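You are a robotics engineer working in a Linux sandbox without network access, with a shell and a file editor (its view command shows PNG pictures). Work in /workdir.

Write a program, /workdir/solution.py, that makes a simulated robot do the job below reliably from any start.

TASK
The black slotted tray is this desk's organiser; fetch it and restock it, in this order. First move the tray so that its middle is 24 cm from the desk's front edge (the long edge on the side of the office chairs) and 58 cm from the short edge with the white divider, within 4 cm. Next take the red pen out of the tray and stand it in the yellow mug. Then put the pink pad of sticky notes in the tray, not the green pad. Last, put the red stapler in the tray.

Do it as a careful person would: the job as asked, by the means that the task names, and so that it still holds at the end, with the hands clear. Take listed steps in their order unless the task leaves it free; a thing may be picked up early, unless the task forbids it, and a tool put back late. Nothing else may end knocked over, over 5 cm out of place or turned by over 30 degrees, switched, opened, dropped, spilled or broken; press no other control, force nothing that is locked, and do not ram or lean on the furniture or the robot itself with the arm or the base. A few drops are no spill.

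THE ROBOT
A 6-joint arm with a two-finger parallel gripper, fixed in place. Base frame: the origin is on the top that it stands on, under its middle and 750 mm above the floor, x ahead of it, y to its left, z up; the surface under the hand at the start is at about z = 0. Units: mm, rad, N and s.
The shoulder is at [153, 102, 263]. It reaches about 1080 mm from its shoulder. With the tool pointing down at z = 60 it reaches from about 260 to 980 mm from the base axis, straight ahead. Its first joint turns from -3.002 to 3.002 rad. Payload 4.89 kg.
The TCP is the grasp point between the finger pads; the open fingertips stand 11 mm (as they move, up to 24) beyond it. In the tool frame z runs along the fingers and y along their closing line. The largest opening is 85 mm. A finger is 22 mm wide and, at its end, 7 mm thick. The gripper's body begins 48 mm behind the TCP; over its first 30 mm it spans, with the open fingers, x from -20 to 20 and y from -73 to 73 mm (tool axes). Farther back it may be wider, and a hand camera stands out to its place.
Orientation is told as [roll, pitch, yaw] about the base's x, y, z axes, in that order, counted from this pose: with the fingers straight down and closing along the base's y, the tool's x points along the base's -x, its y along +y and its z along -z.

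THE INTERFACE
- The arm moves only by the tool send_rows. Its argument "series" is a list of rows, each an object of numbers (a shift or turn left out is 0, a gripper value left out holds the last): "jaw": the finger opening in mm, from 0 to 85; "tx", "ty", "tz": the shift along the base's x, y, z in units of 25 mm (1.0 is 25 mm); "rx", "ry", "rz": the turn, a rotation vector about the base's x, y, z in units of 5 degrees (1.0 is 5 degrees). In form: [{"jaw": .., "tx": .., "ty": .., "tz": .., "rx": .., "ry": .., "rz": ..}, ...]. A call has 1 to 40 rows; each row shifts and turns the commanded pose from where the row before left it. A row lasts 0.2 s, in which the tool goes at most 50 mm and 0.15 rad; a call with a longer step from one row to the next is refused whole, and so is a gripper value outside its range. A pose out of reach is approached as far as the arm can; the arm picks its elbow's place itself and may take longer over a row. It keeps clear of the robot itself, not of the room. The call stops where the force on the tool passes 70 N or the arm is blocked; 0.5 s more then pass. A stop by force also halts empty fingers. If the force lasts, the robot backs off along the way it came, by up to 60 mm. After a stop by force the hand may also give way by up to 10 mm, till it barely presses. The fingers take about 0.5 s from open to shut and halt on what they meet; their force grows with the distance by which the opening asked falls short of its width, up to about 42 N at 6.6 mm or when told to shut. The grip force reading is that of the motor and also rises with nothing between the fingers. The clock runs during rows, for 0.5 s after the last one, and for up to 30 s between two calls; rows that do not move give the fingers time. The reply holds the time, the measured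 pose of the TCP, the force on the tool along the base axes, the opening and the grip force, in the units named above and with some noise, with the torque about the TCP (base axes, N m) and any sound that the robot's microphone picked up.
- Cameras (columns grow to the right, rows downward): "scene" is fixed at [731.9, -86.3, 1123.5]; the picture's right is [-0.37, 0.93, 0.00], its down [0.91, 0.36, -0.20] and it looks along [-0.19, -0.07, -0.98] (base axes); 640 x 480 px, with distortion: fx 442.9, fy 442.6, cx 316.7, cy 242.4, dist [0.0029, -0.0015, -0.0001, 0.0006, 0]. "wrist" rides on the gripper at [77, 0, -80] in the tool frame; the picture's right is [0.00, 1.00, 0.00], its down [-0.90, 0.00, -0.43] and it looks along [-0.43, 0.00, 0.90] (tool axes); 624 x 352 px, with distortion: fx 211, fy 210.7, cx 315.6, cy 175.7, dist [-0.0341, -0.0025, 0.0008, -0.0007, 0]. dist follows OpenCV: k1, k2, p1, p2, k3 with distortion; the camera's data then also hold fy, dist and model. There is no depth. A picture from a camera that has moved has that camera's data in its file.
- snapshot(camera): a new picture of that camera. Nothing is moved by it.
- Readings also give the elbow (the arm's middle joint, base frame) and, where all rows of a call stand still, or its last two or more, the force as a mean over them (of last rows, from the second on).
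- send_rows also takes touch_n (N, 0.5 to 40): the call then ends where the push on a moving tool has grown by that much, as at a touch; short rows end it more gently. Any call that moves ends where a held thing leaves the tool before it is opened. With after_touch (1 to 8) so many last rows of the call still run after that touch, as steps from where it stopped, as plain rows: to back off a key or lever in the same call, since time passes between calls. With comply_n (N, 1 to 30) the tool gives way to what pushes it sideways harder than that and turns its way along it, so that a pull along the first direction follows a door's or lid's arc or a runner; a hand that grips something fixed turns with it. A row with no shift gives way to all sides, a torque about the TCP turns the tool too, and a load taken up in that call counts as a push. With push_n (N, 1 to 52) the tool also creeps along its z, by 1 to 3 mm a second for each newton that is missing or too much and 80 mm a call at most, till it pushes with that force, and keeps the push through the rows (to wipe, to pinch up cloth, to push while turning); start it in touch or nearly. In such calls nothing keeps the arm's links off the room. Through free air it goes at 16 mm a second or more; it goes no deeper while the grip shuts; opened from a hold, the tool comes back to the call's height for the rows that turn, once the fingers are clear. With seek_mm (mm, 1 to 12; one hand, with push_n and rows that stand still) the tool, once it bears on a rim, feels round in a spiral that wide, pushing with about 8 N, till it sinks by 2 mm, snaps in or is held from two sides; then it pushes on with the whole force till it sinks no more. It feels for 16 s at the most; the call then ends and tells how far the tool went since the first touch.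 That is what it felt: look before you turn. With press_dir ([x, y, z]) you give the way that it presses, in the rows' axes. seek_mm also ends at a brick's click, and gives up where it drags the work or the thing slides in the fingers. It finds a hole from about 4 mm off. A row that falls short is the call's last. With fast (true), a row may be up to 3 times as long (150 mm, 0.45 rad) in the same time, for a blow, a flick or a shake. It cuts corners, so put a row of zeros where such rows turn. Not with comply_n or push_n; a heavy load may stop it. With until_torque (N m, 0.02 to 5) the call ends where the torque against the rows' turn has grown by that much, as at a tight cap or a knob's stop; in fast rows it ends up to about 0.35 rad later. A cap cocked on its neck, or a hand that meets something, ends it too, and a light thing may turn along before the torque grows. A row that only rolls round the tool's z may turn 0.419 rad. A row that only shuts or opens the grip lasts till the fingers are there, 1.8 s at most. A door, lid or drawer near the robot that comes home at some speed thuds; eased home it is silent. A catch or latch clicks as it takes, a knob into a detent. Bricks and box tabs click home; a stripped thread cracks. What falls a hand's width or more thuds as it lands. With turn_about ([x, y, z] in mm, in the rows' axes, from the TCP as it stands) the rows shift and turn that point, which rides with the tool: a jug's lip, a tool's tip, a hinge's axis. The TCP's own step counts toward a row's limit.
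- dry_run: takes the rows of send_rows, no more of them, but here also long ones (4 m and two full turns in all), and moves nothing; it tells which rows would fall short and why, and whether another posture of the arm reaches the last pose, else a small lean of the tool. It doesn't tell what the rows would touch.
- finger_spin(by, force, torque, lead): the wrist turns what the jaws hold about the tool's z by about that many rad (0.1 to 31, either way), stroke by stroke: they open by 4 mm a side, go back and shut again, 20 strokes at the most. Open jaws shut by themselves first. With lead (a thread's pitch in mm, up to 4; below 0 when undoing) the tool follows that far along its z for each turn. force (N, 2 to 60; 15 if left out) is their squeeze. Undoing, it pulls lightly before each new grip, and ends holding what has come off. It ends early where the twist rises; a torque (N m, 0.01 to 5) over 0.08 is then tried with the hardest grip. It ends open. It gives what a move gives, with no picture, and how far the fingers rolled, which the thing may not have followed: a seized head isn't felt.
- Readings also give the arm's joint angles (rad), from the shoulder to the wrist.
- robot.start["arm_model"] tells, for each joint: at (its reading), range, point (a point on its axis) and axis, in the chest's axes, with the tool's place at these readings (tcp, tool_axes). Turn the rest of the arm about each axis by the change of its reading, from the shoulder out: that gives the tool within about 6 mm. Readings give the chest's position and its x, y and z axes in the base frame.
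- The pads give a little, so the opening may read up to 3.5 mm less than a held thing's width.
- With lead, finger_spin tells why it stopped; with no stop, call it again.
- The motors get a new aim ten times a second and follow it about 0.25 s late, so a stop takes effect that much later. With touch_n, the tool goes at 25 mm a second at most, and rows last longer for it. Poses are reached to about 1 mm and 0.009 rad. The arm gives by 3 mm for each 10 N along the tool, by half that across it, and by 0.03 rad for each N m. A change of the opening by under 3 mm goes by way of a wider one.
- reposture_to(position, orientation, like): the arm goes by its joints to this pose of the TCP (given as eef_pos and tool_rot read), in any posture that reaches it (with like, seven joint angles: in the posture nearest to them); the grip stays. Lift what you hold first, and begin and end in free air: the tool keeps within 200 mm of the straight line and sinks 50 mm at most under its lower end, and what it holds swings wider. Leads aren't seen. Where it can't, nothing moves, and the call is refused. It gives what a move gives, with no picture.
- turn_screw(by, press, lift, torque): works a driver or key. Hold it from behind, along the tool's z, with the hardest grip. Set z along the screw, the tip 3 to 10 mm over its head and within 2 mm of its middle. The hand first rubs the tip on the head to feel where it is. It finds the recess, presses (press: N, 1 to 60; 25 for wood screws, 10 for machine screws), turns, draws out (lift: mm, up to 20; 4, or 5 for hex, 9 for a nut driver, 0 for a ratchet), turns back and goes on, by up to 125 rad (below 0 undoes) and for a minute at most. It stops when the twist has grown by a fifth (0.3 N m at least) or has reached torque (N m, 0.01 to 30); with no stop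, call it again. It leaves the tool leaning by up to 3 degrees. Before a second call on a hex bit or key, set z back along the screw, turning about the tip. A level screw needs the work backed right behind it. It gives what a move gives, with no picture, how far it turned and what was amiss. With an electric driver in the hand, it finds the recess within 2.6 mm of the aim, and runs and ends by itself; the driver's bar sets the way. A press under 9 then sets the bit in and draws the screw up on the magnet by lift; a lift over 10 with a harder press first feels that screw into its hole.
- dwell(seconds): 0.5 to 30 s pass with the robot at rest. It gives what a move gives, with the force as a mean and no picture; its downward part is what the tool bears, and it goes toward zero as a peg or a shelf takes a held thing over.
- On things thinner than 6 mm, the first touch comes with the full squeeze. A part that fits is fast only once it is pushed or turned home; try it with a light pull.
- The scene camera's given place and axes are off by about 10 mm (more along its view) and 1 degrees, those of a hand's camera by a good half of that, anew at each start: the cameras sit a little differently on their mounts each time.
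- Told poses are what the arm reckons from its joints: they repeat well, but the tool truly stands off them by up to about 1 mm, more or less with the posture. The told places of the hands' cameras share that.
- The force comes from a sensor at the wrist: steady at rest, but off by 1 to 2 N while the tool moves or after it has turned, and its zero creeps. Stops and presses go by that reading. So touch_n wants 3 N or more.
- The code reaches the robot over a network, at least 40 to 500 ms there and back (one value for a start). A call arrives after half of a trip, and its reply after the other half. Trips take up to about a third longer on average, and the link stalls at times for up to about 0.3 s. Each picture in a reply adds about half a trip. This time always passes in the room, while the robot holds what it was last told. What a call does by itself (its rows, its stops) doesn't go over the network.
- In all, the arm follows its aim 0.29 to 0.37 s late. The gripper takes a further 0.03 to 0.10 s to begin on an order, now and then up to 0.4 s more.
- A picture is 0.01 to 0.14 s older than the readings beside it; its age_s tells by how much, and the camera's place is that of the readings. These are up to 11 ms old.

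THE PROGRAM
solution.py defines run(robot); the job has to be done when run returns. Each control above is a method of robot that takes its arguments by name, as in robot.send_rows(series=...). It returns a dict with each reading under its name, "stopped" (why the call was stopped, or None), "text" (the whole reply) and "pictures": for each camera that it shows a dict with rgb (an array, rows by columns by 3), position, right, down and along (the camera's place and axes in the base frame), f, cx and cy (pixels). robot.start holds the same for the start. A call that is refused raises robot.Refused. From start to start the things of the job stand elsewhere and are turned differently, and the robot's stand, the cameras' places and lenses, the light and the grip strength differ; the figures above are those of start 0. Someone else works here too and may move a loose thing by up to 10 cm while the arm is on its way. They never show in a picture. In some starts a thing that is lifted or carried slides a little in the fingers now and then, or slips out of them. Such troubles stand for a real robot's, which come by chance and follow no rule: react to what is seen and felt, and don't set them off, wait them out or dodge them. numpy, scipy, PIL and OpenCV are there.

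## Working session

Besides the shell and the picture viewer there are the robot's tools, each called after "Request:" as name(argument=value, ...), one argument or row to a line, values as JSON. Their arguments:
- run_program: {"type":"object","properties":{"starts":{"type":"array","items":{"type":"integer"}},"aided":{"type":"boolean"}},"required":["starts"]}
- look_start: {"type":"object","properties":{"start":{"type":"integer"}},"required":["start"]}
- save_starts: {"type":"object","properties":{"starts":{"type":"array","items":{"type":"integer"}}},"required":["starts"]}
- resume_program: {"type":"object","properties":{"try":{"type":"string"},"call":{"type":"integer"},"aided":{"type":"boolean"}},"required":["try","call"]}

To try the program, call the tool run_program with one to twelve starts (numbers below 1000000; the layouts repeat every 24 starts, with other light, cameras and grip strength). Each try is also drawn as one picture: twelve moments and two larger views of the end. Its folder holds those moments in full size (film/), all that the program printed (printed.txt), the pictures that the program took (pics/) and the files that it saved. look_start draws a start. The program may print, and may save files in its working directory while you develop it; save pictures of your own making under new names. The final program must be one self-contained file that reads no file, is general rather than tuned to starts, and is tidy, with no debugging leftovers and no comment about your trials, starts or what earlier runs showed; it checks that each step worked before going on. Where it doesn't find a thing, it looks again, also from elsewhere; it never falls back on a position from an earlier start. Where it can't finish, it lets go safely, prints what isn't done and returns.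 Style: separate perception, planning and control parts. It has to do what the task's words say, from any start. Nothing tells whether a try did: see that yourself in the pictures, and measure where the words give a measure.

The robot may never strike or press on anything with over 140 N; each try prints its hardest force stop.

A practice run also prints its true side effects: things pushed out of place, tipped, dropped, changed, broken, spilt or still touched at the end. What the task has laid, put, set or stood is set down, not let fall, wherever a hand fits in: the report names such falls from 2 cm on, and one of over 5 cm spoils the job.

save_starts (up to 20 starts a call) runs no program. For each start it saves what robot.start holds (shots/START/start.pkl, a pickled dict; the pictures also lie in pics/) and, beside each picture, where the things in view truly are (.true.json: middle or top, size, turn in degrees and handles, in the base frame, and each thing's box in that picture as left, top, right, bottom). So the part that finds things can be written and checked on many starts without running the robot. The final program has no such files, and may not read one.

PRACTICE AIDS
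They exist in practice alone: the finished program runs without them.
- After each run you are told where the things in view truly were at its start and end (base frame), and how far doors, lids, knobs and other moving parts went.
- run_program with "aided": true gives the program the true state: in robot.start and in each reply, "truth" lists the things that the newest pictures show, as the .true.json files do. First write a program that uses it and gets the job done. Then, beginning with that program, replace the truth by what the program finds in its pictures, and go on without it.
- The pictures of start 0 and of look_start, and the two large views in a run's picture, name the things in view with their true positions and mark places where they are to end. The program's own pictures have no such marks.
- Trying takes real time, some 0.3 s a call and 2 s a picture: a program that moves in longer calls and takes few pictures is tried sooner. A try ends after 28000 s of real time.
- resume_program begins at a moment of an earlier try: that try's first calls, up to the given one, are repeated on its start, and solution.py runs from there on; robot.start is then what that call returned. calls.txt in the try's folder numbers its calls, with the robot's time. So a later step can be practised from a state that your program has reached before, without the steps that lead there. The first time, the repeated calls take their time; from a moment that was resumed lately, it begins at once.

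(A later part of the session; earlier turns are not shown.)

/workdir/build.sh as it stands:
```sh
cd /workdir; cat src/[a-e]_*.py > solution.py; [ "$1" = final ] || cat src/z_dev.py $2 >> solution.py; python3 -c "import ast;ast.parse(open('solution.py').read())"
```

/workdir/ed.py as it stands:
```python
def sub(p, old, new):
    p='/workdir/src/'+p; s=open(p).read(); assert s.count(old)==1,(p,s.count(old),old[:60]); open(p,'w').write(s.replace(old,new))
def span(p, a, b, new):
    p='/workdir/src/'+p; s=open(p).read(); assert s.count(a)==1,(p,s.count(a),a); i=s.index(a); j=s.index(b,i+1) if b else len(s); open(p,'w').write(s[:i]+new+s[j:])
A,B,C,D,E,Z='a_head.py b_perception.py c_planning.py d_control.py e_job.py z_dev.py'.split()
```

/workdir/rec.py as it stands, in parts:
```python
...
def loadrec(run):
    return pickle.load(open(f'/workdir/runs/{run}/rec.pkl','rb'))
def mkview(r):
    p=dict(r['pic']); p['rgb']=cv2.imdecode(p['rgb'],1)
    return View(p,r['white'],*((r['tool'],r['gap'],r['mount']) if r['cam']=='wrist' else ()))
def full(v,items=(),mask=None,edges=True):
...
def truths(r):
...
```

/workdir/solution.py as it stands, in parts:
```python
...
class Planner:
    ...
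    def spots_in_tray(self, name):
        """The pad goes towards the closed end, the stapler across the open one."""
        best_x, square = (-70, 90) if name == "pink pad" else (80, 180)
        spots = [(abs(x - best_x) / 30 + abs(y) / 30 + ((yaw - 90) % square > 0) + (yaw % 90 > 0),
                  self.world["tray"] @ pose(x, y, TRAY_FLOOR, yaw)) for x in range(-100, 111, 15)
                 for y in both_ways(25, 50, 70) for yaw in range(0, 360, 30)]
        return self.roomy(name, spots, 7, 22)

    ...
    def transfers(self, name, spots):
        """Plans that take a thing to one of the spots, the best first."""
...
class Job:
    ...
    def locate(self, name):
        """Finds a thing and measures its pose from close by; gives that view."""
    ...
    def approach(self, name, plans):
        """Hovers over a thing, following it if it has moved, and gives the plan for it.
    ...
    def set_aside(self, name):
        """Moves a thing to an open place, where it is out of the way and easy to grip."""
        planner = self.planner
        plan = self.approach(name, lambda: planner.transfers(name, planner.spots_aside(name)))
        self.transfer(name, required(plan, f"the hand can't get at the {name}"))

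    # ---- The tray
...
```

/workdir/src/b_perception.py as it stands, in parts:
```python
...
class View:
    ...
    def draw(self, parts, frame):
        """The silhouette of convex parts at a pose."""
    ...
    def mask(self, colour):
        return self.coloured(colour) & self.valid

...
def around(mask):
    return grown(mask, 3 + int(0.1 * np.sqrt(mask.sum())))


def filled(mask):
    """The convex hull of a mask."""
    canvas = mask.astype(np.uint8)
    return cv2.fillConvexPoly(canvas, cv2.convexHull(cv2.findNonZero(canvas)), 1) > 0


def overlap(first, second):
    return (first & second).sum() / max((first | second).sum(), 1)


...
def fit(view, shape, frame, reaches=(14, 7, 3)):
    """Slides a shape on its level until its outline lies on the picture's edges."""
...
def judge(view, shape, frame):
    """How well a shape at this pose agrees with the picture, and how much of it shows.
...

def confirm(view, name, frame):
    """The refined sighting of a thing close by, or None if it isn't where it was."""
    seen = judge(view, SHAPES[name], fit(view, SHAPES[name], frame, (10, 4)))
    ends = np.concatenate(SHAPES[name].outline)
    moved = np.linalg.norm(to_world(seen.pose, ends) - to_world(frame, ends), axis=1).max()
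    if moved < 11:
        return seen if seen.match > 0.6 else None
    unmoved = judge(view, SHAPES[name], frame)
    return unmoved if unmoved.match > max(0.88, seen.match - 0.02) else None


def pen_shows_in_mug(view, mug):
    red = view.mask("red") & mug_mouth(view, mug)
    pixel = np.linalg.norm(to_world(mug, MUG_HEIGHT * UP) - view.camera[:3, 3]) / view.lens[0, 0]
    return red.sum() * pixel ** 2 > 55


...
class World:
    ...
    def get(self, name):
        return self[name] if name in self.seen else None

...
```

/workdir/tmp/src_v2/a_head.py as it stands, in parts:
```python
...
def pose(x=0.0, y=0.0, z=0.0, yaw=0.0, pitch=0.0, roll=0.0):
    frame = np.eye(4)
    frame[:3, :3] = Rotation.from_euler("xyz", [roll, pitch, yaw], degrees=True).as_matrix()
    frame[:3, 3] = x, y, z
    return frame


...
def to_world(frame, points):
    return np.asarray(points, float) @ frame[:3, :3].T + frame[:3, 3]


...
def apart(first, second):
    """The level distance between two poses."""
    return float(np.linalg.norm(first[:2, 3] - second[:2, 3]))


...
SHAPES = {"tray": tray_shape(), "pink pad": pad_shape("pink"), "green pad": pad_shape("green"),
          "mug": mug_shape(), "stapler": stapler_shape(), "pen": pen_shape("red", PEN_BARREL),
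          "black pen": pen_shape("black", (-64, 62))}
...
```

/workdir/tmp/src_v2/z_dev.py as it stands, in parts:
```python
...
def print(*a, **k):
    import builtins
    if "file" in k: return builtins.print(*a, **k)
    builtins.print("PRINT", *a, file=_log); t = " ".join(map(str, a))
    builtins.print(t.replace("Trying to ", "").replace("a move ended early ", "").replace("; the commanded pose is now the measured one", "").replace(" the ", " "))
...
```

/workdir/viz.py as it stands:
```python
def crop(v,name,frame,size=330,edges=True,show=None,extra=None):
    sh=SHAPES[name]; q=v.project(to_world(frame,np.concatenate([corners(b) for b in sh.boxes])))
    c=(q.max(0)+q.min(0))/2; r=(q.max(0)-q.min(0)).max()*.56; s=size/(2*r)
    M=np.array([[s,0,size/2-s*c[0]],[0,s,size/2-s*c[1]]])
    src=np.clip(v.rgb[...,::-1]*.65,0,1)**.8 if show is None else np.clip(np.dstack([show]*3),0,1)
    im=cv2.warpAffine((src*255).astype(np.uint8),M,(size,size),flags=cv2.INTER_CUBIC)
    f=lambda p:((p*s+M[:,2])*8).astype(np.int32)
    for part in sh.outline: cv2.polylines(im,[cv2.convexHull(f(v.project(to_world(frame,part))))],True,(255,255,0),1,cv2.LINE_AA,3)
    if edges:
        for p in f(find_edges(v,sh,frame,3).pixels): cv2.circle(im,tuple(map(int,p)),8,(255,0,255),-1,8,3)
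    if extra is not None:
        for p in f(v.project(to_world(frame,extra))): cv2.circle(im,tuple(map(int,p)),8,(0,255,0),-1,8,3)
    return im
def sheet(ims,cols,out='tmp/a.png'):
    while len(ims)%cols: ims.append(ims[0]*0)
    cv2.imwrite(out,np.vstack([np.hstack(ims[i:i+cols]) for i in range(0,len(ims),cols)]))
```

```bash
cd /workdir && for n in stapler "pink pad" pen tray; do echo "== $n"; cat runs/02[1-3]_*/log.txt | grep "confirm $n" | sed "s/confirm $n m=//; s/ d=/:/" | sort | head -40 | tr '\n' ' '; echo; done | cut -c1-700; cat src/c_planning.py
```

```text
== stapler
0.00:0.0 0.00:0.0 0.70:6.8 0.92:1.0 0.93:4.1 0.93:5.0 0.93:5.0 0.94:0.6 0.94:0.6 0.94:0.9 0.94:3.4 0.95:0.2 0.95:0.2 0.95:0.3 0.95:0.3 0.95:0.3 0.95:0.3 0.95:0.3 0.95:0.3 0.95:0.4 0.95:0.4 0.95:0.4 0.95:0.4 0.95:0.5 0.95:0.5 0.95:0.5 0.95:0.6 0.95:0.6 0.95:1.1 0.95:1.1 0.95:3.0 0.96:0.1 0.96:0.1 0.96:0.1 0.96:0.2 0.96:0.2 0.96:0.2 0.96:0.2 0.96:0.3 0.96:0.3 
== pink pad
0.00:0.0 0.03:0.0 0.06:0.0 0.25:7.8 0.93:0.3 0.93:1.1 0.94:0.9 0.95:0.4 0.95:0.6 0.95:1.1 0.96:0.1 0.96:0.3 0.96:0.3 0.96:0.4 0.96:0.9 0.97:0.1 0.97:0.2 0.97:0.2 0.97:0.3 0.97:0.4 0.97:0.5 0.97:0.5 0.97:0.9 0.98:0.1 0.98:0.2 0.98:0.2 0.98:0.2 0.98:0.2 0.98:0.2 0.98:0.2 0.98:0.2 0.98:0.2 0.98:0.3 0.98:0.3 0.98:0.3 0.98:0.3 0.98:0.3 0.98:0.4 0.98:0.4 0.98:0.4 
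== pen
0.56:0.3 0.57:0.2 0.57:0.3 0.57:0.3 0.58:0.1 0.58:0.4 0.59:0.2 0.63:0.7 0.64:0.3 0.64:0.5 0.64:0.7 0.65:1.5 0.67:0.3 0.67:0.4 0.71:0.1 0.84:0.3 0.85:0.3 0.85:1.4 0.86:0.0 0.86:0.3 0.86:0.4 0.86:0.4 0.87:0.2 0.87:0.3 0.87:0.4 0.87:0.4 0.87:1.2 0.88:0.5 0.88:1.3 0.88:1.6 0.89:0.1 0.89:0.1 0.89:0.3 0.89:0.4 0.89:0.6 0.89:0.8 0.89:0.8 0.89:0.9 0.89:1.0 0.90:0.3 
== tray
0.69:2.2 0.74:3.0 0.78:0.6 0.78:0.9 0.78:2.7 0.78:3.1 0.79:0.8 0.81:1.0 0.81:2.9 0.83:1.2 0.83:1.4 0.83:2.0 0.83:2.7 0.83:3.1 0.84:2.1 0.85:1.3 0.85:2.2 0.85:2.3 0.86:0.5 0.86:0.8 0.86:0.9 0.86:1.3 0.86:1.7 0.86:2.1 0.87:0.0 0.87:0.7 0.87:1.0 0.87:1.1 0.87:1.8 0.87:4.9 0.88:0.0 0.88:0.9 0.88:1.3 0.89:0.5 0.89:0.6 0.89:0.8 0.89:1.9 0.89:2.0 0.89:2.0 0.90:0.6 


# ======================================================================================
# Planning
# ======================================================================================

# `hover` is where the hand looks at the thing from, `held` is the thing's pose in the tool
# frame, and `sag` is how much lower than that it may hang.
Grip = namedtuple("Grip", "tool hover held opening width sag")

# A grip, the waypoints along which the thing is carried, and the tool pose that they lead to.
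Plan = namedtuple("Plan", "grip way goal")

# The hand's poses on the way into the mug: it arrives with the pen level, tilts to look at
# the mug, rises, turns the pen upright above the mug and sinks till the pen rests.
PenDrop = namedtuple("PenDrop", "level ready high above rest")

# How to grip each thing: the opening before and the width in the grip, the height of the
# fingertips over what it rests on, and whether that height is felt for.
GripStyle = namedtuple("GripStyle", "opening width tip_height feel")
GRIP_STYLES = {"tray": GripStyle(34.0, TRAY_WALL, 27.0, False),
               "pen": GripStyle(30.0, 2 * PEN_RADIUS, 0.5, True),
               "pink pad": GripStyle(85.0, PAD_SIDE, 0.7, True),
               "stapler": GripStyle(62.0, STAPLER_WIDTH, 2.5, False)}

TRAVEL_HEIGHT = 165.0
CARRY_HEIGHTS = (17, 33, 85, 120, TRAVEL_HEIGHT)
SLIDE_ALLOWANCE = 10.0
STAPLER_GAPE = 22.0
PEN_LEAN = 14.0


class Kinematics:
    """Closed-form inverse kinematics for the elbow-up posture in which the arm starts."""

    def __init__(self, start):
        model = start["arm_model"]
        point, axis = np.array(model["point"]), np.array(model["axis"])
        self.pivot = point[0] + start["chest position"]
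        self.upper = np.linalg.norm(np.cross(point[3] - point[1], axis[1]))
        self.fore = np.linalg.norm(np.cross(point[4] - point[3], axis[1]))
        self.offset = (point[6] - point[0]) @ axis[1]
        self.wrist = abs((point[6] - point[5]) @ axis[5])
        self.hand = abs((model["tcp"] - point[5]) @ axis[6])
        self.limits = np.degrees(np.delete(model["range"], 2, axis=0)) + (4, -4)
        self.limits[2] += (7, -4)

    def bearing(self, place):
        return np.degrees(np.arctan2(place[1] - self.pivot[1], place[0] - self.pivot[0]))

    def solve(self, tool):
        """The joint angles and the centres of the joints' housings, or None if out of reach."""
        centre = tool[:3, 3] - self.hand * tool[:3, 2] - self.pivot
        radius = np.hypot(*centre[:2])
        if radius < self.offset + 60:
            return None
        turn = np.arctan2(centre[1], centre[0]) - np.arcsin(self.offset / radius)
        out = np.array([np.cos(turn), np.sin(turn), 0.0])
        side = np.array([-out[1], out[0], 0.0])
        bend = np.cross(side, tool[:3, 2])
        if np.linalg.norm(bend) < 0.35:
            return None
        bend /= np.linalg.norm(bend)
        knuckle = centre + self.wrist * bend
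        r, z = knuckle @ out, knuckle[2]
        cosine = (r * r + z * z - self.upper ** 2 - self.fore ** 2) / (2 * self.upper * self.fore)
        if abs(cosine) > 1:
            return None
        elbow = np.arccos(cosine)
        sweep = np.arctan2(self.fore * np.sin(elbow), self.upper + self.fore * cosine)
        lift = np.arctan2(r, z) - sweep
        joints = np.degrees([turn, lift, elbow, lift + elbow - np.arctan2(bend[2], -bend @ out),
                             np.arccos(side @ tool[:3, 2]),
                             np.arctan2(-bend @ tool[:3, 1], bend @ tool[:3, 0])])
        if (joints < self.limits[:, 0]).any() or (joints > self.limits[:, 1]).any():
            return None
        housings = [150 * side, knuckle, knuckle - self.offset * side, centre]
        return joints, self.pivot + np.array(housings)

    def heading_and_tilt(self, tool):
        """A tool's turn as a yaw within the last joint's range and a tilt (rotation vector)."""
        axis = np.cross(-UP, tool[:3, 2])
        size = np.linalg.norm(axis)
        tilt = axis / max(size, 1e-9) * np.arctan2(size, -tool[2, 2])
        yaw = yaw_of(Rotation.from_rotvec(-tilt).as_matrix() @ (tool @ TOOL_DOWN)[:3, :3])
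        centre = tool[:3, 3] - self.hand * tool[:3, 2]
        radius = max(np.hypot(*(centre - self.pivot)[:2]), self.offset)
        turn = self.bearing(centre) - np.degrees(np.arcsin(self.offset / radius))
        return turn + wrapped(yaw - turn), tilt

    def glide(self, start, end, step, turn_step=7.5):
        """Poses along a straight move that starts and ends gently, without its start."""
        (yaw0, tilt0), (yaw1, tilt1) = map(self.heading_and_tilt, (start, end))
        shift = end[:3, 3] - start[:3, 3]
        turn = abs(yaw1 - yaw0) + np.degrees(np.linalg.norm(tilt1 - tilt0))
        count = int(np.ceil(1.5 * max(np.linalg.norm(shift) / step, turn / turn_step, 0.1)))
        t = np.arange(1, count + 1)[:, None] / count
        share = t * t * (3 - 2 * t)
        tilts = Rotation.from_rotvec(tilt0 + share * (tilt1 - tilt0))
        yaws = Rotation.from_euler("z", yaw0 + share * (yaw1 - yaw0), degrees=True)
        poses = np.tile(np.eye(4), (count, 1, 1))
        poses[:, :3, 3] = start[:3, 3] + share * shift
        poses[:, :3, :3] = (tilts * yaws).as_matrix()
        return list(poses @ TOOL_DOWN)


BODY_POINTS = surface_points(HAND_BODY, 12)


@lru_cache(maxsize=None)
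def hand_points(gap):
    return np.r_[surface_points(finger_boxes(gap), 6), BODY_POINTS]


@lru_cache(maxsize=None)
def thing_points(name):
    if name != "tray":
        return surface_points(SHAPES[name].boxes, 7)
    floor = [(-TRAY_HALF_LENGTH, TRAY_HALF_LENGTH), (-TRAY_HALF_WIDTH, TRAY_HALF_WIDTH), (0, 0)]
    return surface_points(SHAPES[name].boxes + [floor], 14)


def swept_up(points, heights):
    return np.concatenate([points + height * UP for height in heights])


def clearance(points, obstacles, enough=40.0):
    """The least distance from the points to the obstacles, up to `enough`."""
    least = enough
    for frame, box in obstacles:
        low, high = np.transpose(box)
        near = to_local(frame, points[points[:, 2] < frame[2, 3] + high[2] + least])
        beyond = np.maximum(low - near, near - high)
        beyond = beyond[(beyond[:, 0] < least) & (beyond[:, 1] < least)]
        if len(beyond):
            least = min(least, np.linalg.norm(np.maximum(beyond, 0), axis=1).min())
        if least == 0:
            break
    return least


def widened(obstacle, by):
    frame, (xs, ys, zs) = obstacle
    return frame, [np.add(xs, (-by, by)), np.add(ys, (-by, by)), zs]


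def ranked(options, assess):
    """Yields (cost, result) for the feasible ones of (cost, ...) options, the cheapest first.

    `assess` takes an option and gives its further cost and its result, or None.
    """
    waiting = []
    for order, (cost, *option) in enumerate(sorted(options, key=lambda option: option[0])):
        while waiting and waiting[0][0] <= cost:
            yield heapq.heappop(waiting)[::2]
        further, result = assess(*option) or (np.inf, None)
        if np.isfinite(further):
            heapq.heappush(waiting, (cost + further, order, result))
    yield from (entry[::2] for entry in sorted(waiting))


def cheapest(ranking):
    return next((result for _, result in ranking), None)


def length_of(way):
    return sum(map(apart, way, way[1:]))


def grip_options(name, by_its_head=False):
    """(cost, place, yaw, pitch, roll) of possible grips, in the thing's frame.

    A place with some height leaves the stapler's base free and takes it by its cap.
    """
    product = itertools.product
    if name == "tray":
        return [(abs(x) / 12, (x, side * (TRAY_HALF_WIDTH - 3.5), 0), yaw, 0,
                 -side * TRAY_DRAFT * np.cos(np.radians(yaw)))
                for x, side, yaw in product(both_ways(20, 40), (-1, 1), (0, 180))]
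    if name == "pen":
        places = ([(0, -44, 0), (1.5, -36, 0), (2, -52, 0)] if by_its_head else
                  [(abs(x) / 20, x, yaw) for x in both_ways(20, 35, 48, 58) for yaw in (0, 180)])
        return [(cost + abs(pitch) / 8 + (roll / 6) ** 2, (x, 0, 0), yaw, pitch, roll)
                for (cost, x, yaw), pitch, roll in product(places, (0, -10, -20, -30, 8),
                                                           both_ways(5, 10, 15))]
    if name == "pink pad":
        return [(abs(x) / 12 + abs(pitch) / 6, to_world(pose(yaw=yaw), (x, 0, 0)), yaw, pitch, 0)
                for x, yaw, pitch in product(both_ways(12, 24), range(0, 360, 90),
                                             range(-32, 33, 8))]
    return [((x / 18) ** 2 + z + abs(pitch) / 10 + abs(roll) / 2, (x, 0, z), yaw, pitch, roll)
            for x, z, yaw, pitch, roll in product(range(-40, 41, 10), (0, 16), (0, 180),
                                                  range(-36, 37, 6), both_ways(3, 6, 10, 15))]


class Planner:
    """Chooses poses and ways that the arm reaches and that keep clear of what is known."""

    def __init__(self, kinematics, world):
        self.kinematics, self.world = kinematics, world

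    def strain(self, *tools):
        """How awkward these poses are for the arm; infinite if it can't take one safely."""
        worst = 0.0
        for tool in tools:
            solved = self.kinematics.solve(tool)
            if solved is None or clearance(solved[1], self.world.room(), 80) < 70:
                return np.inf
            elbow, roll = solved[0][[2, 5]]
            worst = max(worst, (roll / 130) ** 2 + max(0, 25 - elbow, 2 * (elbow - 146)) / 12)
        return worst

    def way_is_clear(self, waypoints, points, obstacles, margin):
        """Whether the tool's points keep a margin all the way; a few of them are tried first."""
        for cloud in (points[::17], points):
            poses = []
            for start, end in zip(waypoints, waypoints[1:]):
                leg = self.kinematics.glide(start, end, 24, 12)
                swept = np.concatenate([to_world(tool, cloud) for tool in leg])
                if clearance(swept, obstacles, margin) < margin:
                    return False
                poses += leg
        return np.isfinite(self.strain(*poses))

    def raised(self, tool, points, height):
        """The pose lifted to a height, and drawn in if it would be out of reach there."""
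        high = at_height(tool, points, max(height, lowest(tool, points)))
        inward = -pose(yaw=self.kinematics.bearing(tool[:3, 3]))[:3, 0]
        drawn_in = (shifted(high, inward * by) for by in (0, 15, 30, 50, 80))
        return next((p for p in drawn_in if np.isfinite(self.strain(p))), high)

    def travels(self, start, goal, points):
        """Yields ways that lead over the things to a goal in free air, the shortest first."""
        def far_out(place):
            bearing = self.kinematics.bearing(place)
            return tool_pose(to_world(pose(yaw=bearing), (560, 0, 330)), bearing)

        obstacles = self.world.obstacles()
        if (apart(start, goal) < 150 and min(lowest(start, points), lowest(goal, points)) > 70
                and self.way_is_clear([start, goal], points, obstacles, 12)):
            yield [goal]
        first, last = (self.raised(tool, points, TRAVEL_HEIGHT) for tool in (start, goal))
        for vias in ([], [far_out((start[:3, 3] + goal[:3, 3]) / 2)]):
            if self.way_is_clear([first, *vias, last], points, obstacles, 12):
                yield [first, *vias, last, goal]
        yield [first, far_out(start[:3, 3]), far_out(goal[:3, 3]), last, goal]

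    def viewpoints(self, name, frame, turn=0):
        """The best few poses from which the hand camera sees a thing clear of the fingers."""
        distance, slant = {"tray": (420, 0), "mug": (300, 32)}.get(name, (270, 8))
        bearing = self.kinematics.bearing(frame[:3, 3])
        if name == "tray":
            headings = [(cost, yaw_of(frame) + turn + by)
                        for cost, by in ((0, 90), (0, -90), (4, 0), (4, 180))]
        else:
            headings = [(abs(by) / 40, bearing + turn + by) for by in both_ways(40, 80, 120)]

        def assess(heading, slant):
            eye = to_world(pose(*frame[:2, 3], 20, heading, -slant), distance * UP)
            tool = tool_pose(eye, heading, CAMERA_TILT - slant - 11, point=CAMERA_IN_TOOL)
            hand = to_world(tool, hand_points(85))
            free = clearance(hand, self.world.obstacles()) > 25 and hand[:, 2].min() > 75
            return (self.strain(tool), tool) if free else None

        options = [(cost + more / 10, heading, slant + more)
                   for cost, heading in headings for more in (0, 12, 24, 36)]
        return [tool for _, tool in itertools.islice(ranked(options, assess), 4)]

    # ---- Grips

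    def grips(self, name, by_its_head=False):
        """The best few (cost, grip) options for a thing."""
        style, frame, obstacles = GRIP_STYLES[name], self.world[name], self.world.obstacles(name)
        tip = (0, 0, fingertip(style.width) - 4)
        itself = [(frame, box) for box in SHAPES[name].boxes]

        def assess(place, yaw, pitch, roll):
            def tool_with(roll):
                return frame @ at_height(tool_pose(place, yaw, pitch, roll, tip),
                                         hand_points(style.width), style.tip_height + place[2])

            def with_opening(opening):
                hand = to_world(tool, np.r_[hand_points(opening), hand_points(style.width)])
                room = clearance(swept_up(hand, (-3, 20, 45)), obstacles, 12)
                sag = SLIDE_ALLOWANCE + (STAPLER_GAPE if place[2] else 0)
                grip = Grip(tool, hover, held, opening, style.width, sag)
                return (strain + (12 - room) ** 2 / 20, grip) if room > 1.5 else None

            tool = tool_with(roll)
            hover = tool @ (pose(60, 0, -200) if name == "tray" else pose(z=-105))
            held = np.linalg.inv(tool if name == "tray" else tool_with(0)) @ frame
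            strain = self.strain(tool, hover, shifted(tool, 80 * UP), shifted(tool, -6 * UP))
            if np.isinf(strain) or clearance(to_world(tool, BODY_POINTS), itself) < 3:
                return None
            if name == "tray":
                strain += np.hypot(*tool[:2, 3]) / 50
            openings = [(0, style.opening), (1.5, min(style.opening, style.width + 10))]
            return next(ranked(openings, with_opening), None)

        return list(itertools.islice(ranked(grip_options(name, by_its_head), assess), 20))

    # ---- Spots to set things down on, as (cost, pose) options

    def tray_mark(self):
        return self.world.desk.frame @ pose(FROM_DIVIDER_EDGE, FROM_FRONT_EDGE)

    def roomy(self, name, spots, least, enough, ignoring=()):
        """The best of the spots that leave a thing some room, at a cost where that is scant."""
        obstacles = self.world.obstacles(*self.world.moving_with(name), *ignoring)

        def assess(spot):
            room = clearance(to_world(spot, thing_points(name)), obstacles, enough)
            return (3 * (enough - room) / (enough - least), spot) if room > least else None

        return list(itertools.islice(ranked(spots, assess), 200))

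    def tray_spots(self, ignoring=()):
        """The tray goes as near to the mark as it fits, turned a little if need be."""
        mark = pose(*self.tray_mark()[:2, 3], yaw=yaw_of(self.world["tray"]))
        shifts = [(0, 0)] + [(r * np.cos(t), r * np.sin(t)) for r in (5, 10, 15, 20)
                             for t in np.radians(range(0, 360, 45))]
        spots = [((x * x + y * y) / 130 + (turn / 12) ** 2, slid(mark, (x, y, turn)))
                 for x, y in shifts for turn in range(-44, 45, 4)]
        return self.roomy("tray", spots, 7, 12, ignoring)

    def spots_in_tray(self, name):
        """The pad goes towards the closed end, the stapler across the open one."""
        best_x, square = (-70, 90) if name == "pink pad" else (80, 180)
        spots = [(abs(x - best_x) / 30 + abs(y) / 30 + ((yaw - 90) % square > 0) + (yaw % 90 > 0),
                  self.world["tray"] @ pose(x, y, TRAY_FLOOR, yaw)) for x in range(-100, 111, 15)
                 for y in both_ways(25, 50, 70) for yaw in range(0, 360, 30)]
        return self.roomy(name, spots, 7, 22)

    def spots_aside(self, name):
        """Open places within easy reach near a thing, away from the tray's mark."""
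        world, spots = self.world, []
        for x, y, turn in itertools.product(range(-300, 301, 50), range(-300, 301, 50), (0, 90)):
            spot = slid(world[name], (x, y, turn))
            inside = in_tray(world["tray"], spot[:3, 3])
            spot[2, 3] = TRAY_FLOOR if inside else 0.0
            beside = on_desk(world.desk, spot[:3, 3], 90) and apart(spot, self.tray_mark()) > 290
            if (x or y) and (name == "pen" if inside else beside):
                far = max(0.0, np.hypot(*spot[:2, 3]) - 800)
                spots.append((np.hypot(x, y) / 60 + turn / 90 + far / 20, spot))
        return self.roomy(name, spots, 30, 60)

    # ---- Ways

    def detours(self, start, goal):
        """Level ways for the tray from one tool pose to another."""
        middle = shifted(goal, (start[:3, 3] - goal[:3, 3]) / 2)
        return [[start, goal]] + [[start, shifted(middle, (x, y, 0)), goal]
                                  for x in range(-180, 181, 60) for y in range(-180, 181, 60)]

    def ways_by_open_end(self, start, goal, held):
        """Level ways for a held thing: straight, or round the tray's walls into or out of it."""
        tray = self.world["tray"]
        starts_in, ends_in = (in_tray(tray, (tool @ held)[:3, 3]) for tool in (start, goal))
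        if starts_in == ends_in:
            return self.detours(start, goal)
        if starts_in:
            return [way[::-1] for way in self.ways_by_open_end(goal, start, held)]
        x, y, _ = to_local(tray, (start @ held)[:3, 3])

        def at(tool, x, y):
            return shifted(tool, to_world(tray, (x, y, 0)) - (tool @ held)[:3, 3])

        vias = [[]]
        for gate, middle in itertools.product(TRAY_HALF_LENGTH + np.array([70, 110, 160]),
                                              (0, np.copysign(40, y))):
            vias.append([at(goal, gate, middle)])
            for lane in np.copysign(TRAY_HALF_WIDTH + np.array([70, 120, 180]), y):
                vias.append([at(start, gate, lane), at(goal, gate, middle)])
                if abs(lane) > abs(y):
                    vias.append([at(start, x, lane)] + vias[-1])
        return [[start, *via, goal] for via in vias]

    def is_free_below(self, name, frame):
        """Whether a thing held at this pose could be set straight down."""
        footprint = to_world(at_height(frame, thing_points(name), 0), thing_points(name))
        return clearance(footprint, self.world.obstacles(*self.world.moving_with(name)), 6) >= 6

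    def with_halts(self, name, grip, way):
        """The way with a halt every few centimetres wherever the load passes over something."""
        halts = way[:1]
        for start, end in zip(way, way[1:]):
            poses = self.kinematics.glide(start, end, 40, 20)
            over = [not self.is_free_below(name, tool @ grip.held) for tool in poses]
            halts += itertools.compress(poses, np.logical_or(over, over[1:] + [True]))
        return halts

    def carry(self, name, grip, goal):
        """A low, short and clear way for a gripped thing to above a tool pose, or None."""
        start, obstacles = grip.tool, self.world.obstacles(*self.world.moving_with(name))
        routes = (self.detours(start, goal) if name == "tray" else
                  self.ways_by_open_end(start, goal, grip.held))
        load = to_world(grip.held, thing_points(name))
        sagged = to_world(grip.held, swept_up(thing_points(name), (0, -grip.sag)))
        points = np.r_[hand_points(grip.width), sagged]
        if clearance(to_world(start, load), [(np.eye(4), ROBOT_STAND)]) == 0:
            return None

        @lru_cache(maxsize=None)
        def bounds(height, slack):
            """The obstacles, widened as far as the way's ends allow, and the margin to them."""
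            ends = np.concatenate([to_world(at_height(tool, load, height), points)
                                   for tool in (start, goal)])
            gaps = np.array([clearance(ends, [obstacle], 50) for obstacle in obstacles])
            margin = min(gaps.min() - 1, 8)
            spare = np.clip((gaps - margin - 2) * 0.7, 0, slack)
            return list(map(widened, obstacles, spare)), margin

        def assess(height, slack, route):
            wide, margin = bounds(height, slack)
            way = [at_height(p, load, height) for p in route]
            if margin < 3 or not self.way_is_clear(way, points, wide, margin):
                return None
            way = self.with_halts(name, grip, way)
            return 3 * len(way), way

        return cheapest(ranked([(height + cost + length_of(route) / 20, height, slack, route)
                                for height in CARRY_HEIGHTS for route in routes
                                for slack, cost in ((26, 0), (14, 6), (3, 24))
                                if height > grip.sag], assess))

    # ---- Whole plans

    def completed(self, name, choices):
        """Yields a plan for each of the first few (cost, (grip, goal)) choices that has a way."""
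        for _, (grip, goal) in itertools.islice(choices, 8):
            way = self.carry(name, grip, goal)
            if way:
                yield Plan(grip, way, goal)

    def transfers(self, name, spots):
        """Plans that take a thing to one of the spots, the best first."""
        obstacles = self.world.obstacles(*self.world.moving_with(name))

        def best_spot(grip):
            def assess(spot):
                tool = spot @ np.linalg.inv(grip.held)
                hand = swept_up(to_world(tool, hand_points(grip.opening)), (0, 30))
                strain = self.strain(shifted(tool, -5 * UP), shifted(tool, 80 * UP))
                room = 0 if np.isinf(strain) else clearance(hand, obstacles, 22)
                return (strain + (22 - room) / 4, (grip, tool)) if room > 6 else None

            return next(ranked(spots, assess), None)

        return self.completed(name, ranked(self.grips(name), best_spot))

    def pen_transfers(self):
        """Plans that take the pen to the start of its way into the mug, the best first."""
        def best_drop(grip):
            drops = self.pen_drops(grip.held, yaw_of(self.world.desk.frame), range(-165, 181, 15))
            return next(((cost, (grip, drop.level)) for cost, drop in drops), None)

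        return self.completed("pen", ranked(self.grips("pen", by_its_head=True)[:6], best_drop))

    def pen_drops(self, held, heading, turns=(0,)):
        """Ranks the ways to stand a held pen on the mug's floor, leaning to the rim.

        The hand comes from the side that `heading` points to, or from one of `turns` off it.
        """
        mug, obstacles = self.world["mug"], self.world.obstacles("pen")
        head, foot = to_world(held, [(x * PEN_LENGTH / 2, 0, PEN_RADIUS) for x in (-1, 1)])
        upright = np.degrees(np.arctan2(head[0] - foot[0], foot[2] - head[2]))
        hand = hand_points(GRIP_STYLES["pen"].opening)
        loaded = np.r_[hand, to_world(held, thing_points("pen"))]

        def assess(heading, lean):
            side = pose(*mug[:2, 3], yaw=heading)
            ahead = MUG_RADIUS - 15 - (MUG_HEIGHT - MUG_FLOOR) * np.tan(np.radians(lean))
            rest = side @ tool_pose((ahead, 0, MUG_FLOOR), pitch=upright - lean, point=foot)
            above = shifted(rest, (MUG_HEIGHT + 15) * UP)
            room = clearance(to_world(rest, hand), obstacles, 10)
            beside = [side @ tool_pose((135, 0, 0), pitch=pitch) for pitch in (0, 50)]
            for height in (30, 80, 120) if room > 3 else ():
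                level, ready = (at_height(tool, loaded, height) for tool in beside)
                high = at_height(ready, loaded, max(height, MUG_HEIGHT + 5))
                way = [level, ready, high, above]
                cost = self.strain(*way, rest) + (10 - room) / 3 + height / 40
                if np.isfinite(cost) and self.way_is_clear(way, loaded, obstacles, 8):
                    return cost, PenDrop(*way, rest)
            return None

        return ranked([(abs(turn) / 40 + abs(more) / 3, heading + turn, PEN_LEAN + more)
                       for turn in turns for more in both_ways(4, 8)], assess)
```

```bash
cd /workdir && cat > tmp/fa.py <<'E'
exec(open('rec.py').read())
import collections
rng=np.random.default_rng(0)
own=collections.defaultdict(list); fake=collections.defaultdict(list)
for d in sorted(glob.glob('runs/02[23]_*')):
    R=loadrec(d[5:])
    for k,r in enumerate(R):
        if not r['by'][0].startswith('take:'): continue
        name=r['by'][0][5:]; v=mkview(r); fr=r['seen'][name]
        low=r['tool'][2,3]<60
        s=confirm(v,name,fr)
        if s is None: continue
        own[name,low].append(round(s.match,2))
        if not low: continue
        for _ in range(25):
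            a=rng.uniform(0,6.283); q=rng.uniform(20,100)
            if name in('pen','stapler'): a=rng.choice([0,np.pi])+rng.normal()*.12
            f2=fr@pose(q*np.cos(a),q*np.sin(a),yaw=rng.normal()*3)
            s=confirm(v,name,f2)
            fake[name].append((round(s.match,2),round(q)) if s else None)
for k,x in own.items(): print(k,len(x),[float(a) for a in sorted(x)[:8]])
for k,x in fake.items(): print(k,len(x),[(float(a),b) for a,b in sorted([a for a in x if a])[::-1][:14]],sum(a is not None for a in x))
E
time python3 tmp/fa.py
```

```text
('tray', np.False_) 24 [0.81, 0.91, 0.92, 0.92, 0.93, 0.93, 0.93, 0.93]
('tray', np.True_) 24 [0.69, 0.81, 0.87, 0.87, 0.88, 0.9, 0.92, 0.92]
('pen', np.False_) 26 [0.86, 0.86, 0.86, 0.87, 0.89, 0.9, 0.9, 0.9]
('pen', np.True_) 26 [0.88, 0.89, 0.9, 0.91, 0.93, 0.93, 0.93, 0.94]
('pink pad', np.False_) 31 [0.96, 0.98, 0.98, 0.98, 0.98, 0.98, 0.98, 0.98]
('pink pad', np.True_) 29 [0.93, 0.95, 0.97, 0.98, 0.98, 0.98, 0.98, 0.98]
('stapler', np.False_) 31 [0.96, 0.96, 0.96, 0.96, 0.96, 0.96, 0.96, 0.96]
('stapler', np.True_) 29 [0.7, 0.93, 0.94, 0.94, 0.95, 0.95, 0.95, 0.95]
tray 600 [(0.99, 40), (0.99, 35), (0.98, 58), (0.98, 36), (0.98, 34), (0.98, 23), (0.97, 85), (0.97, 58), (0.97, 32), (0.96, 79), (0.96, 53), (0.96, 49), (0.96, 32), (0.96, 31)] 59
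pen 650 [(0.83, 22), (0.83, 21), (0.82, 25), (0.81, 21), (0.8, 31), (0.8, 31), (0.8, 30), (0.79, 27), (0.79, 24), (0.79, 22), (0.79, 20), (0.78, 44), (0.78, 40), (0.78, 38)] 130
pink pad 725 [(0.75, 26), (0.75, 23), (0.75, 23), (0.75, 23), (0.75, 21), (0.74, 23), (0.74, 22), (0.74, 21), (0.74, 21), (0.73, 22), (0.72, 23), (0.72, 21), (0.71, 28), (0.71, 27)] 60
stapler 725 [(0.97, 57), (0.97, 56), (0.95, 54), (0.94, 50), (0.94, 50), (0.94, 46), (0.93, 39), (0.93, 38), (0.9, 32), (0.87, 34), (0.87, 32), (0.87, 29), (0.86, 33), (0.86, 25)] 240
real	1m13.813s
user	1m6.607s
sys	0m0.780s
```

```bash
cd /workdir && cat > tmp/fa2.py <<'E'
exec(open('rec.py').read())
ims=[]
for d in sorted(glob.glob('runs/023_*')):
    R=loadrec(d[5:])
    for k,r in enumerate(R):
        if r['by'][0]!='take:stapler' or r['tool'][2,3]>60: continue
        v=mkview(r); fr=r['seen']['stapler']; sh=SHAPES['stapler']
        ims.append(cv2.resize(full(v,[('stapler',fr)],edges=False),None,fx=.5,fy=.5,interpolation=cv2.INTER_AREA))
        a=v.draw(sh.outline,fr)&v.valid
        m=v.mask('red'); lab=cv2.connectedComponents(m.astype(np.uint8))[1]; blob=np.isin(lab,np.unique(lab[a&m]))
        out=[]
        for q in(-90,-60,-40,-25,25,40,60,90):
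            b=v.draw(sh.outline,fr@pose(x=q))&v.valid
            out.append(f"{overlap(a,b&around(a)):.2f}/{overlap(a,b):.2f}")
        h=np.linalg.inv(v.tool)@fr
        print(d[-2:],k,f"x={h[0,3]:.0f} dir={h[0,0]:.1f}",f"own {overlap(a,blob|(filled(blob&a)&a)) if blob.any() else 0:.2f}",' '.join(out))
while len(ims)%4: ims.append(ims[0]*0)
cv2.imwrite('tmp/a.png',np.vstack([np.hstack(ims[i:i+4]) for i in range(0,len(ims),4)]))
E
python3 tmp/fa2.py; grep -h "T:.*stapler\[" runs/02[0-3]_*/log.txt | grep -v "^snap 0" | grep "g=0" | cut -c1-150 | head -20
```

```text
75 55 x=-0 dir=-1.0 own 0.97 0.60/0.42 0.79/0.56 0.83/0.59 0.85/0.62 0.61/0.61 0.45/0.45 0.29/0.29 0.12/0.12
76 50 x=-0 dir=1.0 own 0.95 0.00/0.00 0.12/0.12 0.29/0.29 0.47/0.47 0.82/0.57 0.80/0.55 0.73/0.51 0.54/0.39
77 58 x=-0 dir=-1.0 own 0.97 0.63/0.43 0.82/0.57 0.84/0.59 0.86/0.61 0.60/0.60 0.43/0.43 0.25/0.25 0.08/0.08
78 56 x=0 dir=1.0 own 0.95 0.00/0.00 0.13/0.13 0.31/0.31 0.50/0.50 0.83/0.53 0.81/0.50 0.72/0.45 0.53/0.34
79 59 x=1 dir=-1.0 own 0.97 0.61/0.38 0.80/0.52 0.84/0.55 0.85/0.60 0.63/0.63 0.46/0.46 0.30/0.30 0.13/0.13
80 57 x=-0 dir=-1.0 own 0.97 0.61/0.40 0.80/0.54 0.84/0.58 0.86/0.60 0.62/0.62 0.46/0.46 0.29/0.29 0.12/0.12
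81 66 x=10 dir=1.0 own 0.95 0.02/0.02 0.17/0.17 0.33/0.33 0.50/0.50 0.83/0.66 0.79/0.63 0.70/0.56 0.52/0.42
82 69 x=-0 dir=1.0 own 0.95 0.02/0.02 0.16/0.16 0.34/0.34 0.52/0.52 0.82/0.51 0.78/0.43 0.69/0.39 0.50/0.29
83 77 x=-0 dir=1.0 own 0.95 0.00/0.00 0.11/0.11 0.30/0.30 0.50/0.50 0.82/0.51 0.81/0.47 0.74/0.43 0.53/0.32
84 59 x=-0 dir=1.0 own 0.95 0.02/0.02 0.14/0.14 0.30/0.30 0.45/0.45 0.80/0.62 0.76/0.59 0.69/0.55 0.53/0.43
85 57 x=-8 dir=-1.0 own 0.97 0.72/0.31 0.79/0.37 0.81/0.39 0.83/0.55 0.58/0.58 0.41/0.41 0.26/0.26 0.12/0.12
86 63 x=-10 dir=1.0 own 0.30 0.00/0.00 0.14/0.14 0.32/0.32 0.52/0.52 0.81/0.48 0.78/0.35 0.70/0.30 0.50/0.23
send n=1  t=307.8 (771,-551,103.2 [0.0, 0.0, -81.0]) gap=62.0 g=0 F=[-0.3, 2.0, 1.8]    T:stapler[719,-490,16,106,0] 
send n=8  t=346.9 (428,-275,184.1 [-0.0, -6.0, -139.0]) gap=62.4 g=0 F=[0.2, -0.1, -0.2]    T:stickynotes[257,-86,9,125,0] stapler[460,-303,19,-137,91
send n=27 {'touch_n': 5} t=258.6 (604,-551,25.4 [0.0, 0.0, -81.0]) gap=62.1 g=0 F=[0.0, -0.5, -0.1]    T:stapler[639,-464,16,-72,0] 
send n=2  t=385.5 (483,-422,59.3 [0.0, 0.0, -127.0]) gap=42.8 g=0 F=[0.2, -1.4, 0.0]    T:stapler[487,-423,16,-126,0] 
send n=27 {'touch_n': 5} t=255.8 (618,-612,62.5 [-0.0, -0.0, -63.0]) gap=62.0 g=0 F=[-0.4, 0.3, 1.4]  row 17: the force on the tool chan  T:stapler[66
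send n=27 {'touch_n': 5} t=307.2 (628,-677,54.3 [0.0, -0.0, 22.0]) gap=62.0 g=0 F=[0.7, -0.9, 1.8]  row 20: the force on the tool chan  T:stapler[652,
send n=1  t=353.9 (784,-534,103.7 [0.0, 0.0, 30.0]) gap=62.4 g=0 F=[2.2, -0.7, 0.8]    T:stapler[783,-546,16,-147,0] 
send n=5  t=356.4 (785,-533,183.4 [0.0, 0.0, 30.0]) gap=62.4 g=0 F=[1.4, -0.4, 0.5]    T:stapler[771,-603,16,-138,0] 
send n=27 {'touch_n': 5} t=268.2 (748,-583,25.7 [0.0, -0.0, -72.0]) gap=61.9 g=0 F=[-0.2, 0.5, 0.5]    T:stapler[730,-535,16,-73,0] 
send n=6  t=288.6 (418,-277,108.8 [0.0, 0.0, -119.0]) gap=62.3 g=0 F=[-0.2, -0.1, -0.6]    T:stapler[473,-249,19,-123,91] 
```

View /workdir/tmp/a.png

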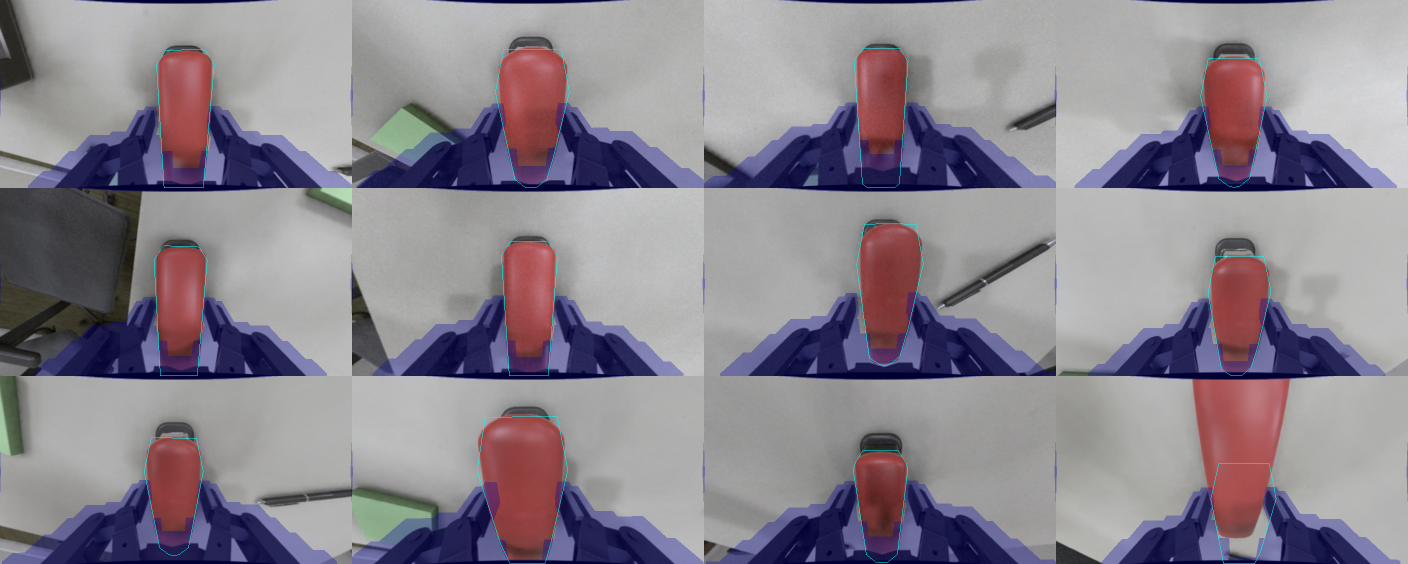

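```bash
cd /workdir && cat > tmp/e1.py <<'E'
exec(open('ed.py').read())
span(B,'def confirm(view, name, frame):','def pen_shows_in_mug','''def overhang(view, shape, frame):
    """How much of the colour patch under a shape's silhouette lies well beside it."""
    drawn, found = view.draw(shape.outline, frame), view.mask(shape.colour)
    patch = ndimage.binary_propagation(found & drawn, mask=found)
    return (patch & ~around(drawn)).sum() / max(patch.sum(), 1)


def confirm(view, name, frame):
    """The refined sighting of a thing close by, or None if it isn't where it was."""
    shape = SHAPES[name]
    least, most_overhang = {"tray": (0.6, 1.0), "pen": (0.65, 0.2)}.get(name, (0.78, 0.06))
    seen = judge(view, shape, fit(view, shape, frame, (10, 4)))
    ends = np.concatenate(shape.outline)
    if np.linalg.norm(to_world(seen.pose, ends) - to_world(frame, ends), axis=1).max() > 11:
        seen, least = judge(view, shape, frame), max(0.88, seen.match - 0.02)
    agrees = seen.match > least and overhang(view, shape, seen.pose) <= most_overhang
    return seen if agrees else None


''')
E
python3 tmp/e1.py; grep -n "def pen_shows_in_mug" src/b_perception.py; cat > tmp/fa.py <<'E'
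exec(open('rec.py').read())
import collections
rng=np.random.default_rng(0)
own=collections.defaultdict(list); fake=collections.defaultdict(list)
for d in sorted(glob.glob('runs/02[0-3]_*')):
    R=loadrec(d[5:])
    for k,r in enumerate(R):
        if not r['by'][0].startswith('take:'): continue
        name=r['by'][0][5:]
        if name=='tray': continue
        v=mkview(r); fr=r['seen'][name]
        low=r['tool'][2,3]<60
        s=confirm(v,name,fr)
        if s is None:
            t=truths(r).get(name); print('rej',d[5:],k,name,t is not None and round(apart(t,fr))); continue
        own[name,bool(low)].append((round(s.match,2),round(overhang(v,SHAPES[name],s.pose),2)))
        if not low: continue
        for _ in range(6):
            a=rng.uniform(0,6.283); q=rng.uniform(20,100)
            if name in('pen','stapler'): a=rng.choice([0,np.pi])+rng.normal()*.12
            f2=fr@pose(q*np.cos(a),q*np.sin(a),yaw=rng.normal()*3)
            s=confirm(v,name,f2)
            fake[name].append(round(q) if s else None)
for k,x in own.items(): print(k,len(x),np.sort(np.array(x)[:,0])[:5],np.sort(np.array(x)[:,1])[-5:])
for k,x in fake.items(): print(k,len(x),sorted([a for a in x if a])[::-1][:20],sum(a is not None for a in x))
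E
time python3 tmp/fa.py
```

```text
472:def pen_shows_in_mug(view, mug):
rej 020_start47 41 pink pad 84
rej 021_start47 49 pink pad 96
rej 021_start52 50 stapler 94
rej 021_start59 63 pink pad 52
rej 022_start63 46 pink pad 81
rej 022_start71 44 pink pad 94
rej 023_start81 62 stapler 60
rej 023_start86 63 stapler 62
('pen', True) 57 [0.84 0.84 0.85 0.88 0.89] [0.   0.   0.   0.   0.01]
('pink pad', True) 54 [0.93 0.93 0.95 0.95 0.95] [0. 0. 0. 0. 0.]
('stapler', True) 54 [0.93 0.94 0.94 0.94 0.95] [0. 0. 0. 0. 0.]
('pen', False) 50 [0.84 0.84 0.84 0.85 0.86] [0. 0. 0. 0. 0.]
('pink pad', False) 45 [0.96 0.98 0.98 0.98 0.98] [0. 0. 0. 0. 0.]
('stapler', False) 45 [0.96 0.96 0.96 0.96 0.96] [0. 0. 0. 0. 0.]
pen 342 [27, 26, 25, 25, 25, 24, 23, 22, 22, 22, 21] 11
pink pad 324 [] 0
stapler 324 [20] 1
real	0m45.456s
user	0m38.866s
sys	0m0.976s
```

```bash
cd /workdir && cat > tmp/e1.py <<'E'
exec(open('ed.py').read())
sub(B,'"pen": (0.65, 0.2)}','"pen": (0.68, 0.15)}')
sub(E,'''        planner = self.planner
        plan = self.approach(name, lambda: planner.transfers(name, planner.spots_in_tray(name)))
''','''        planner = self.planner
        self.locate("tray")
        plan = self.approach(name, lambda: planner.transfers(name, planner.spots_in_tray(name)))
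''')
E
python3 tmp/e1.py; sh build.sh; wc -l solution.py
```

```text
2005 solution.py
```

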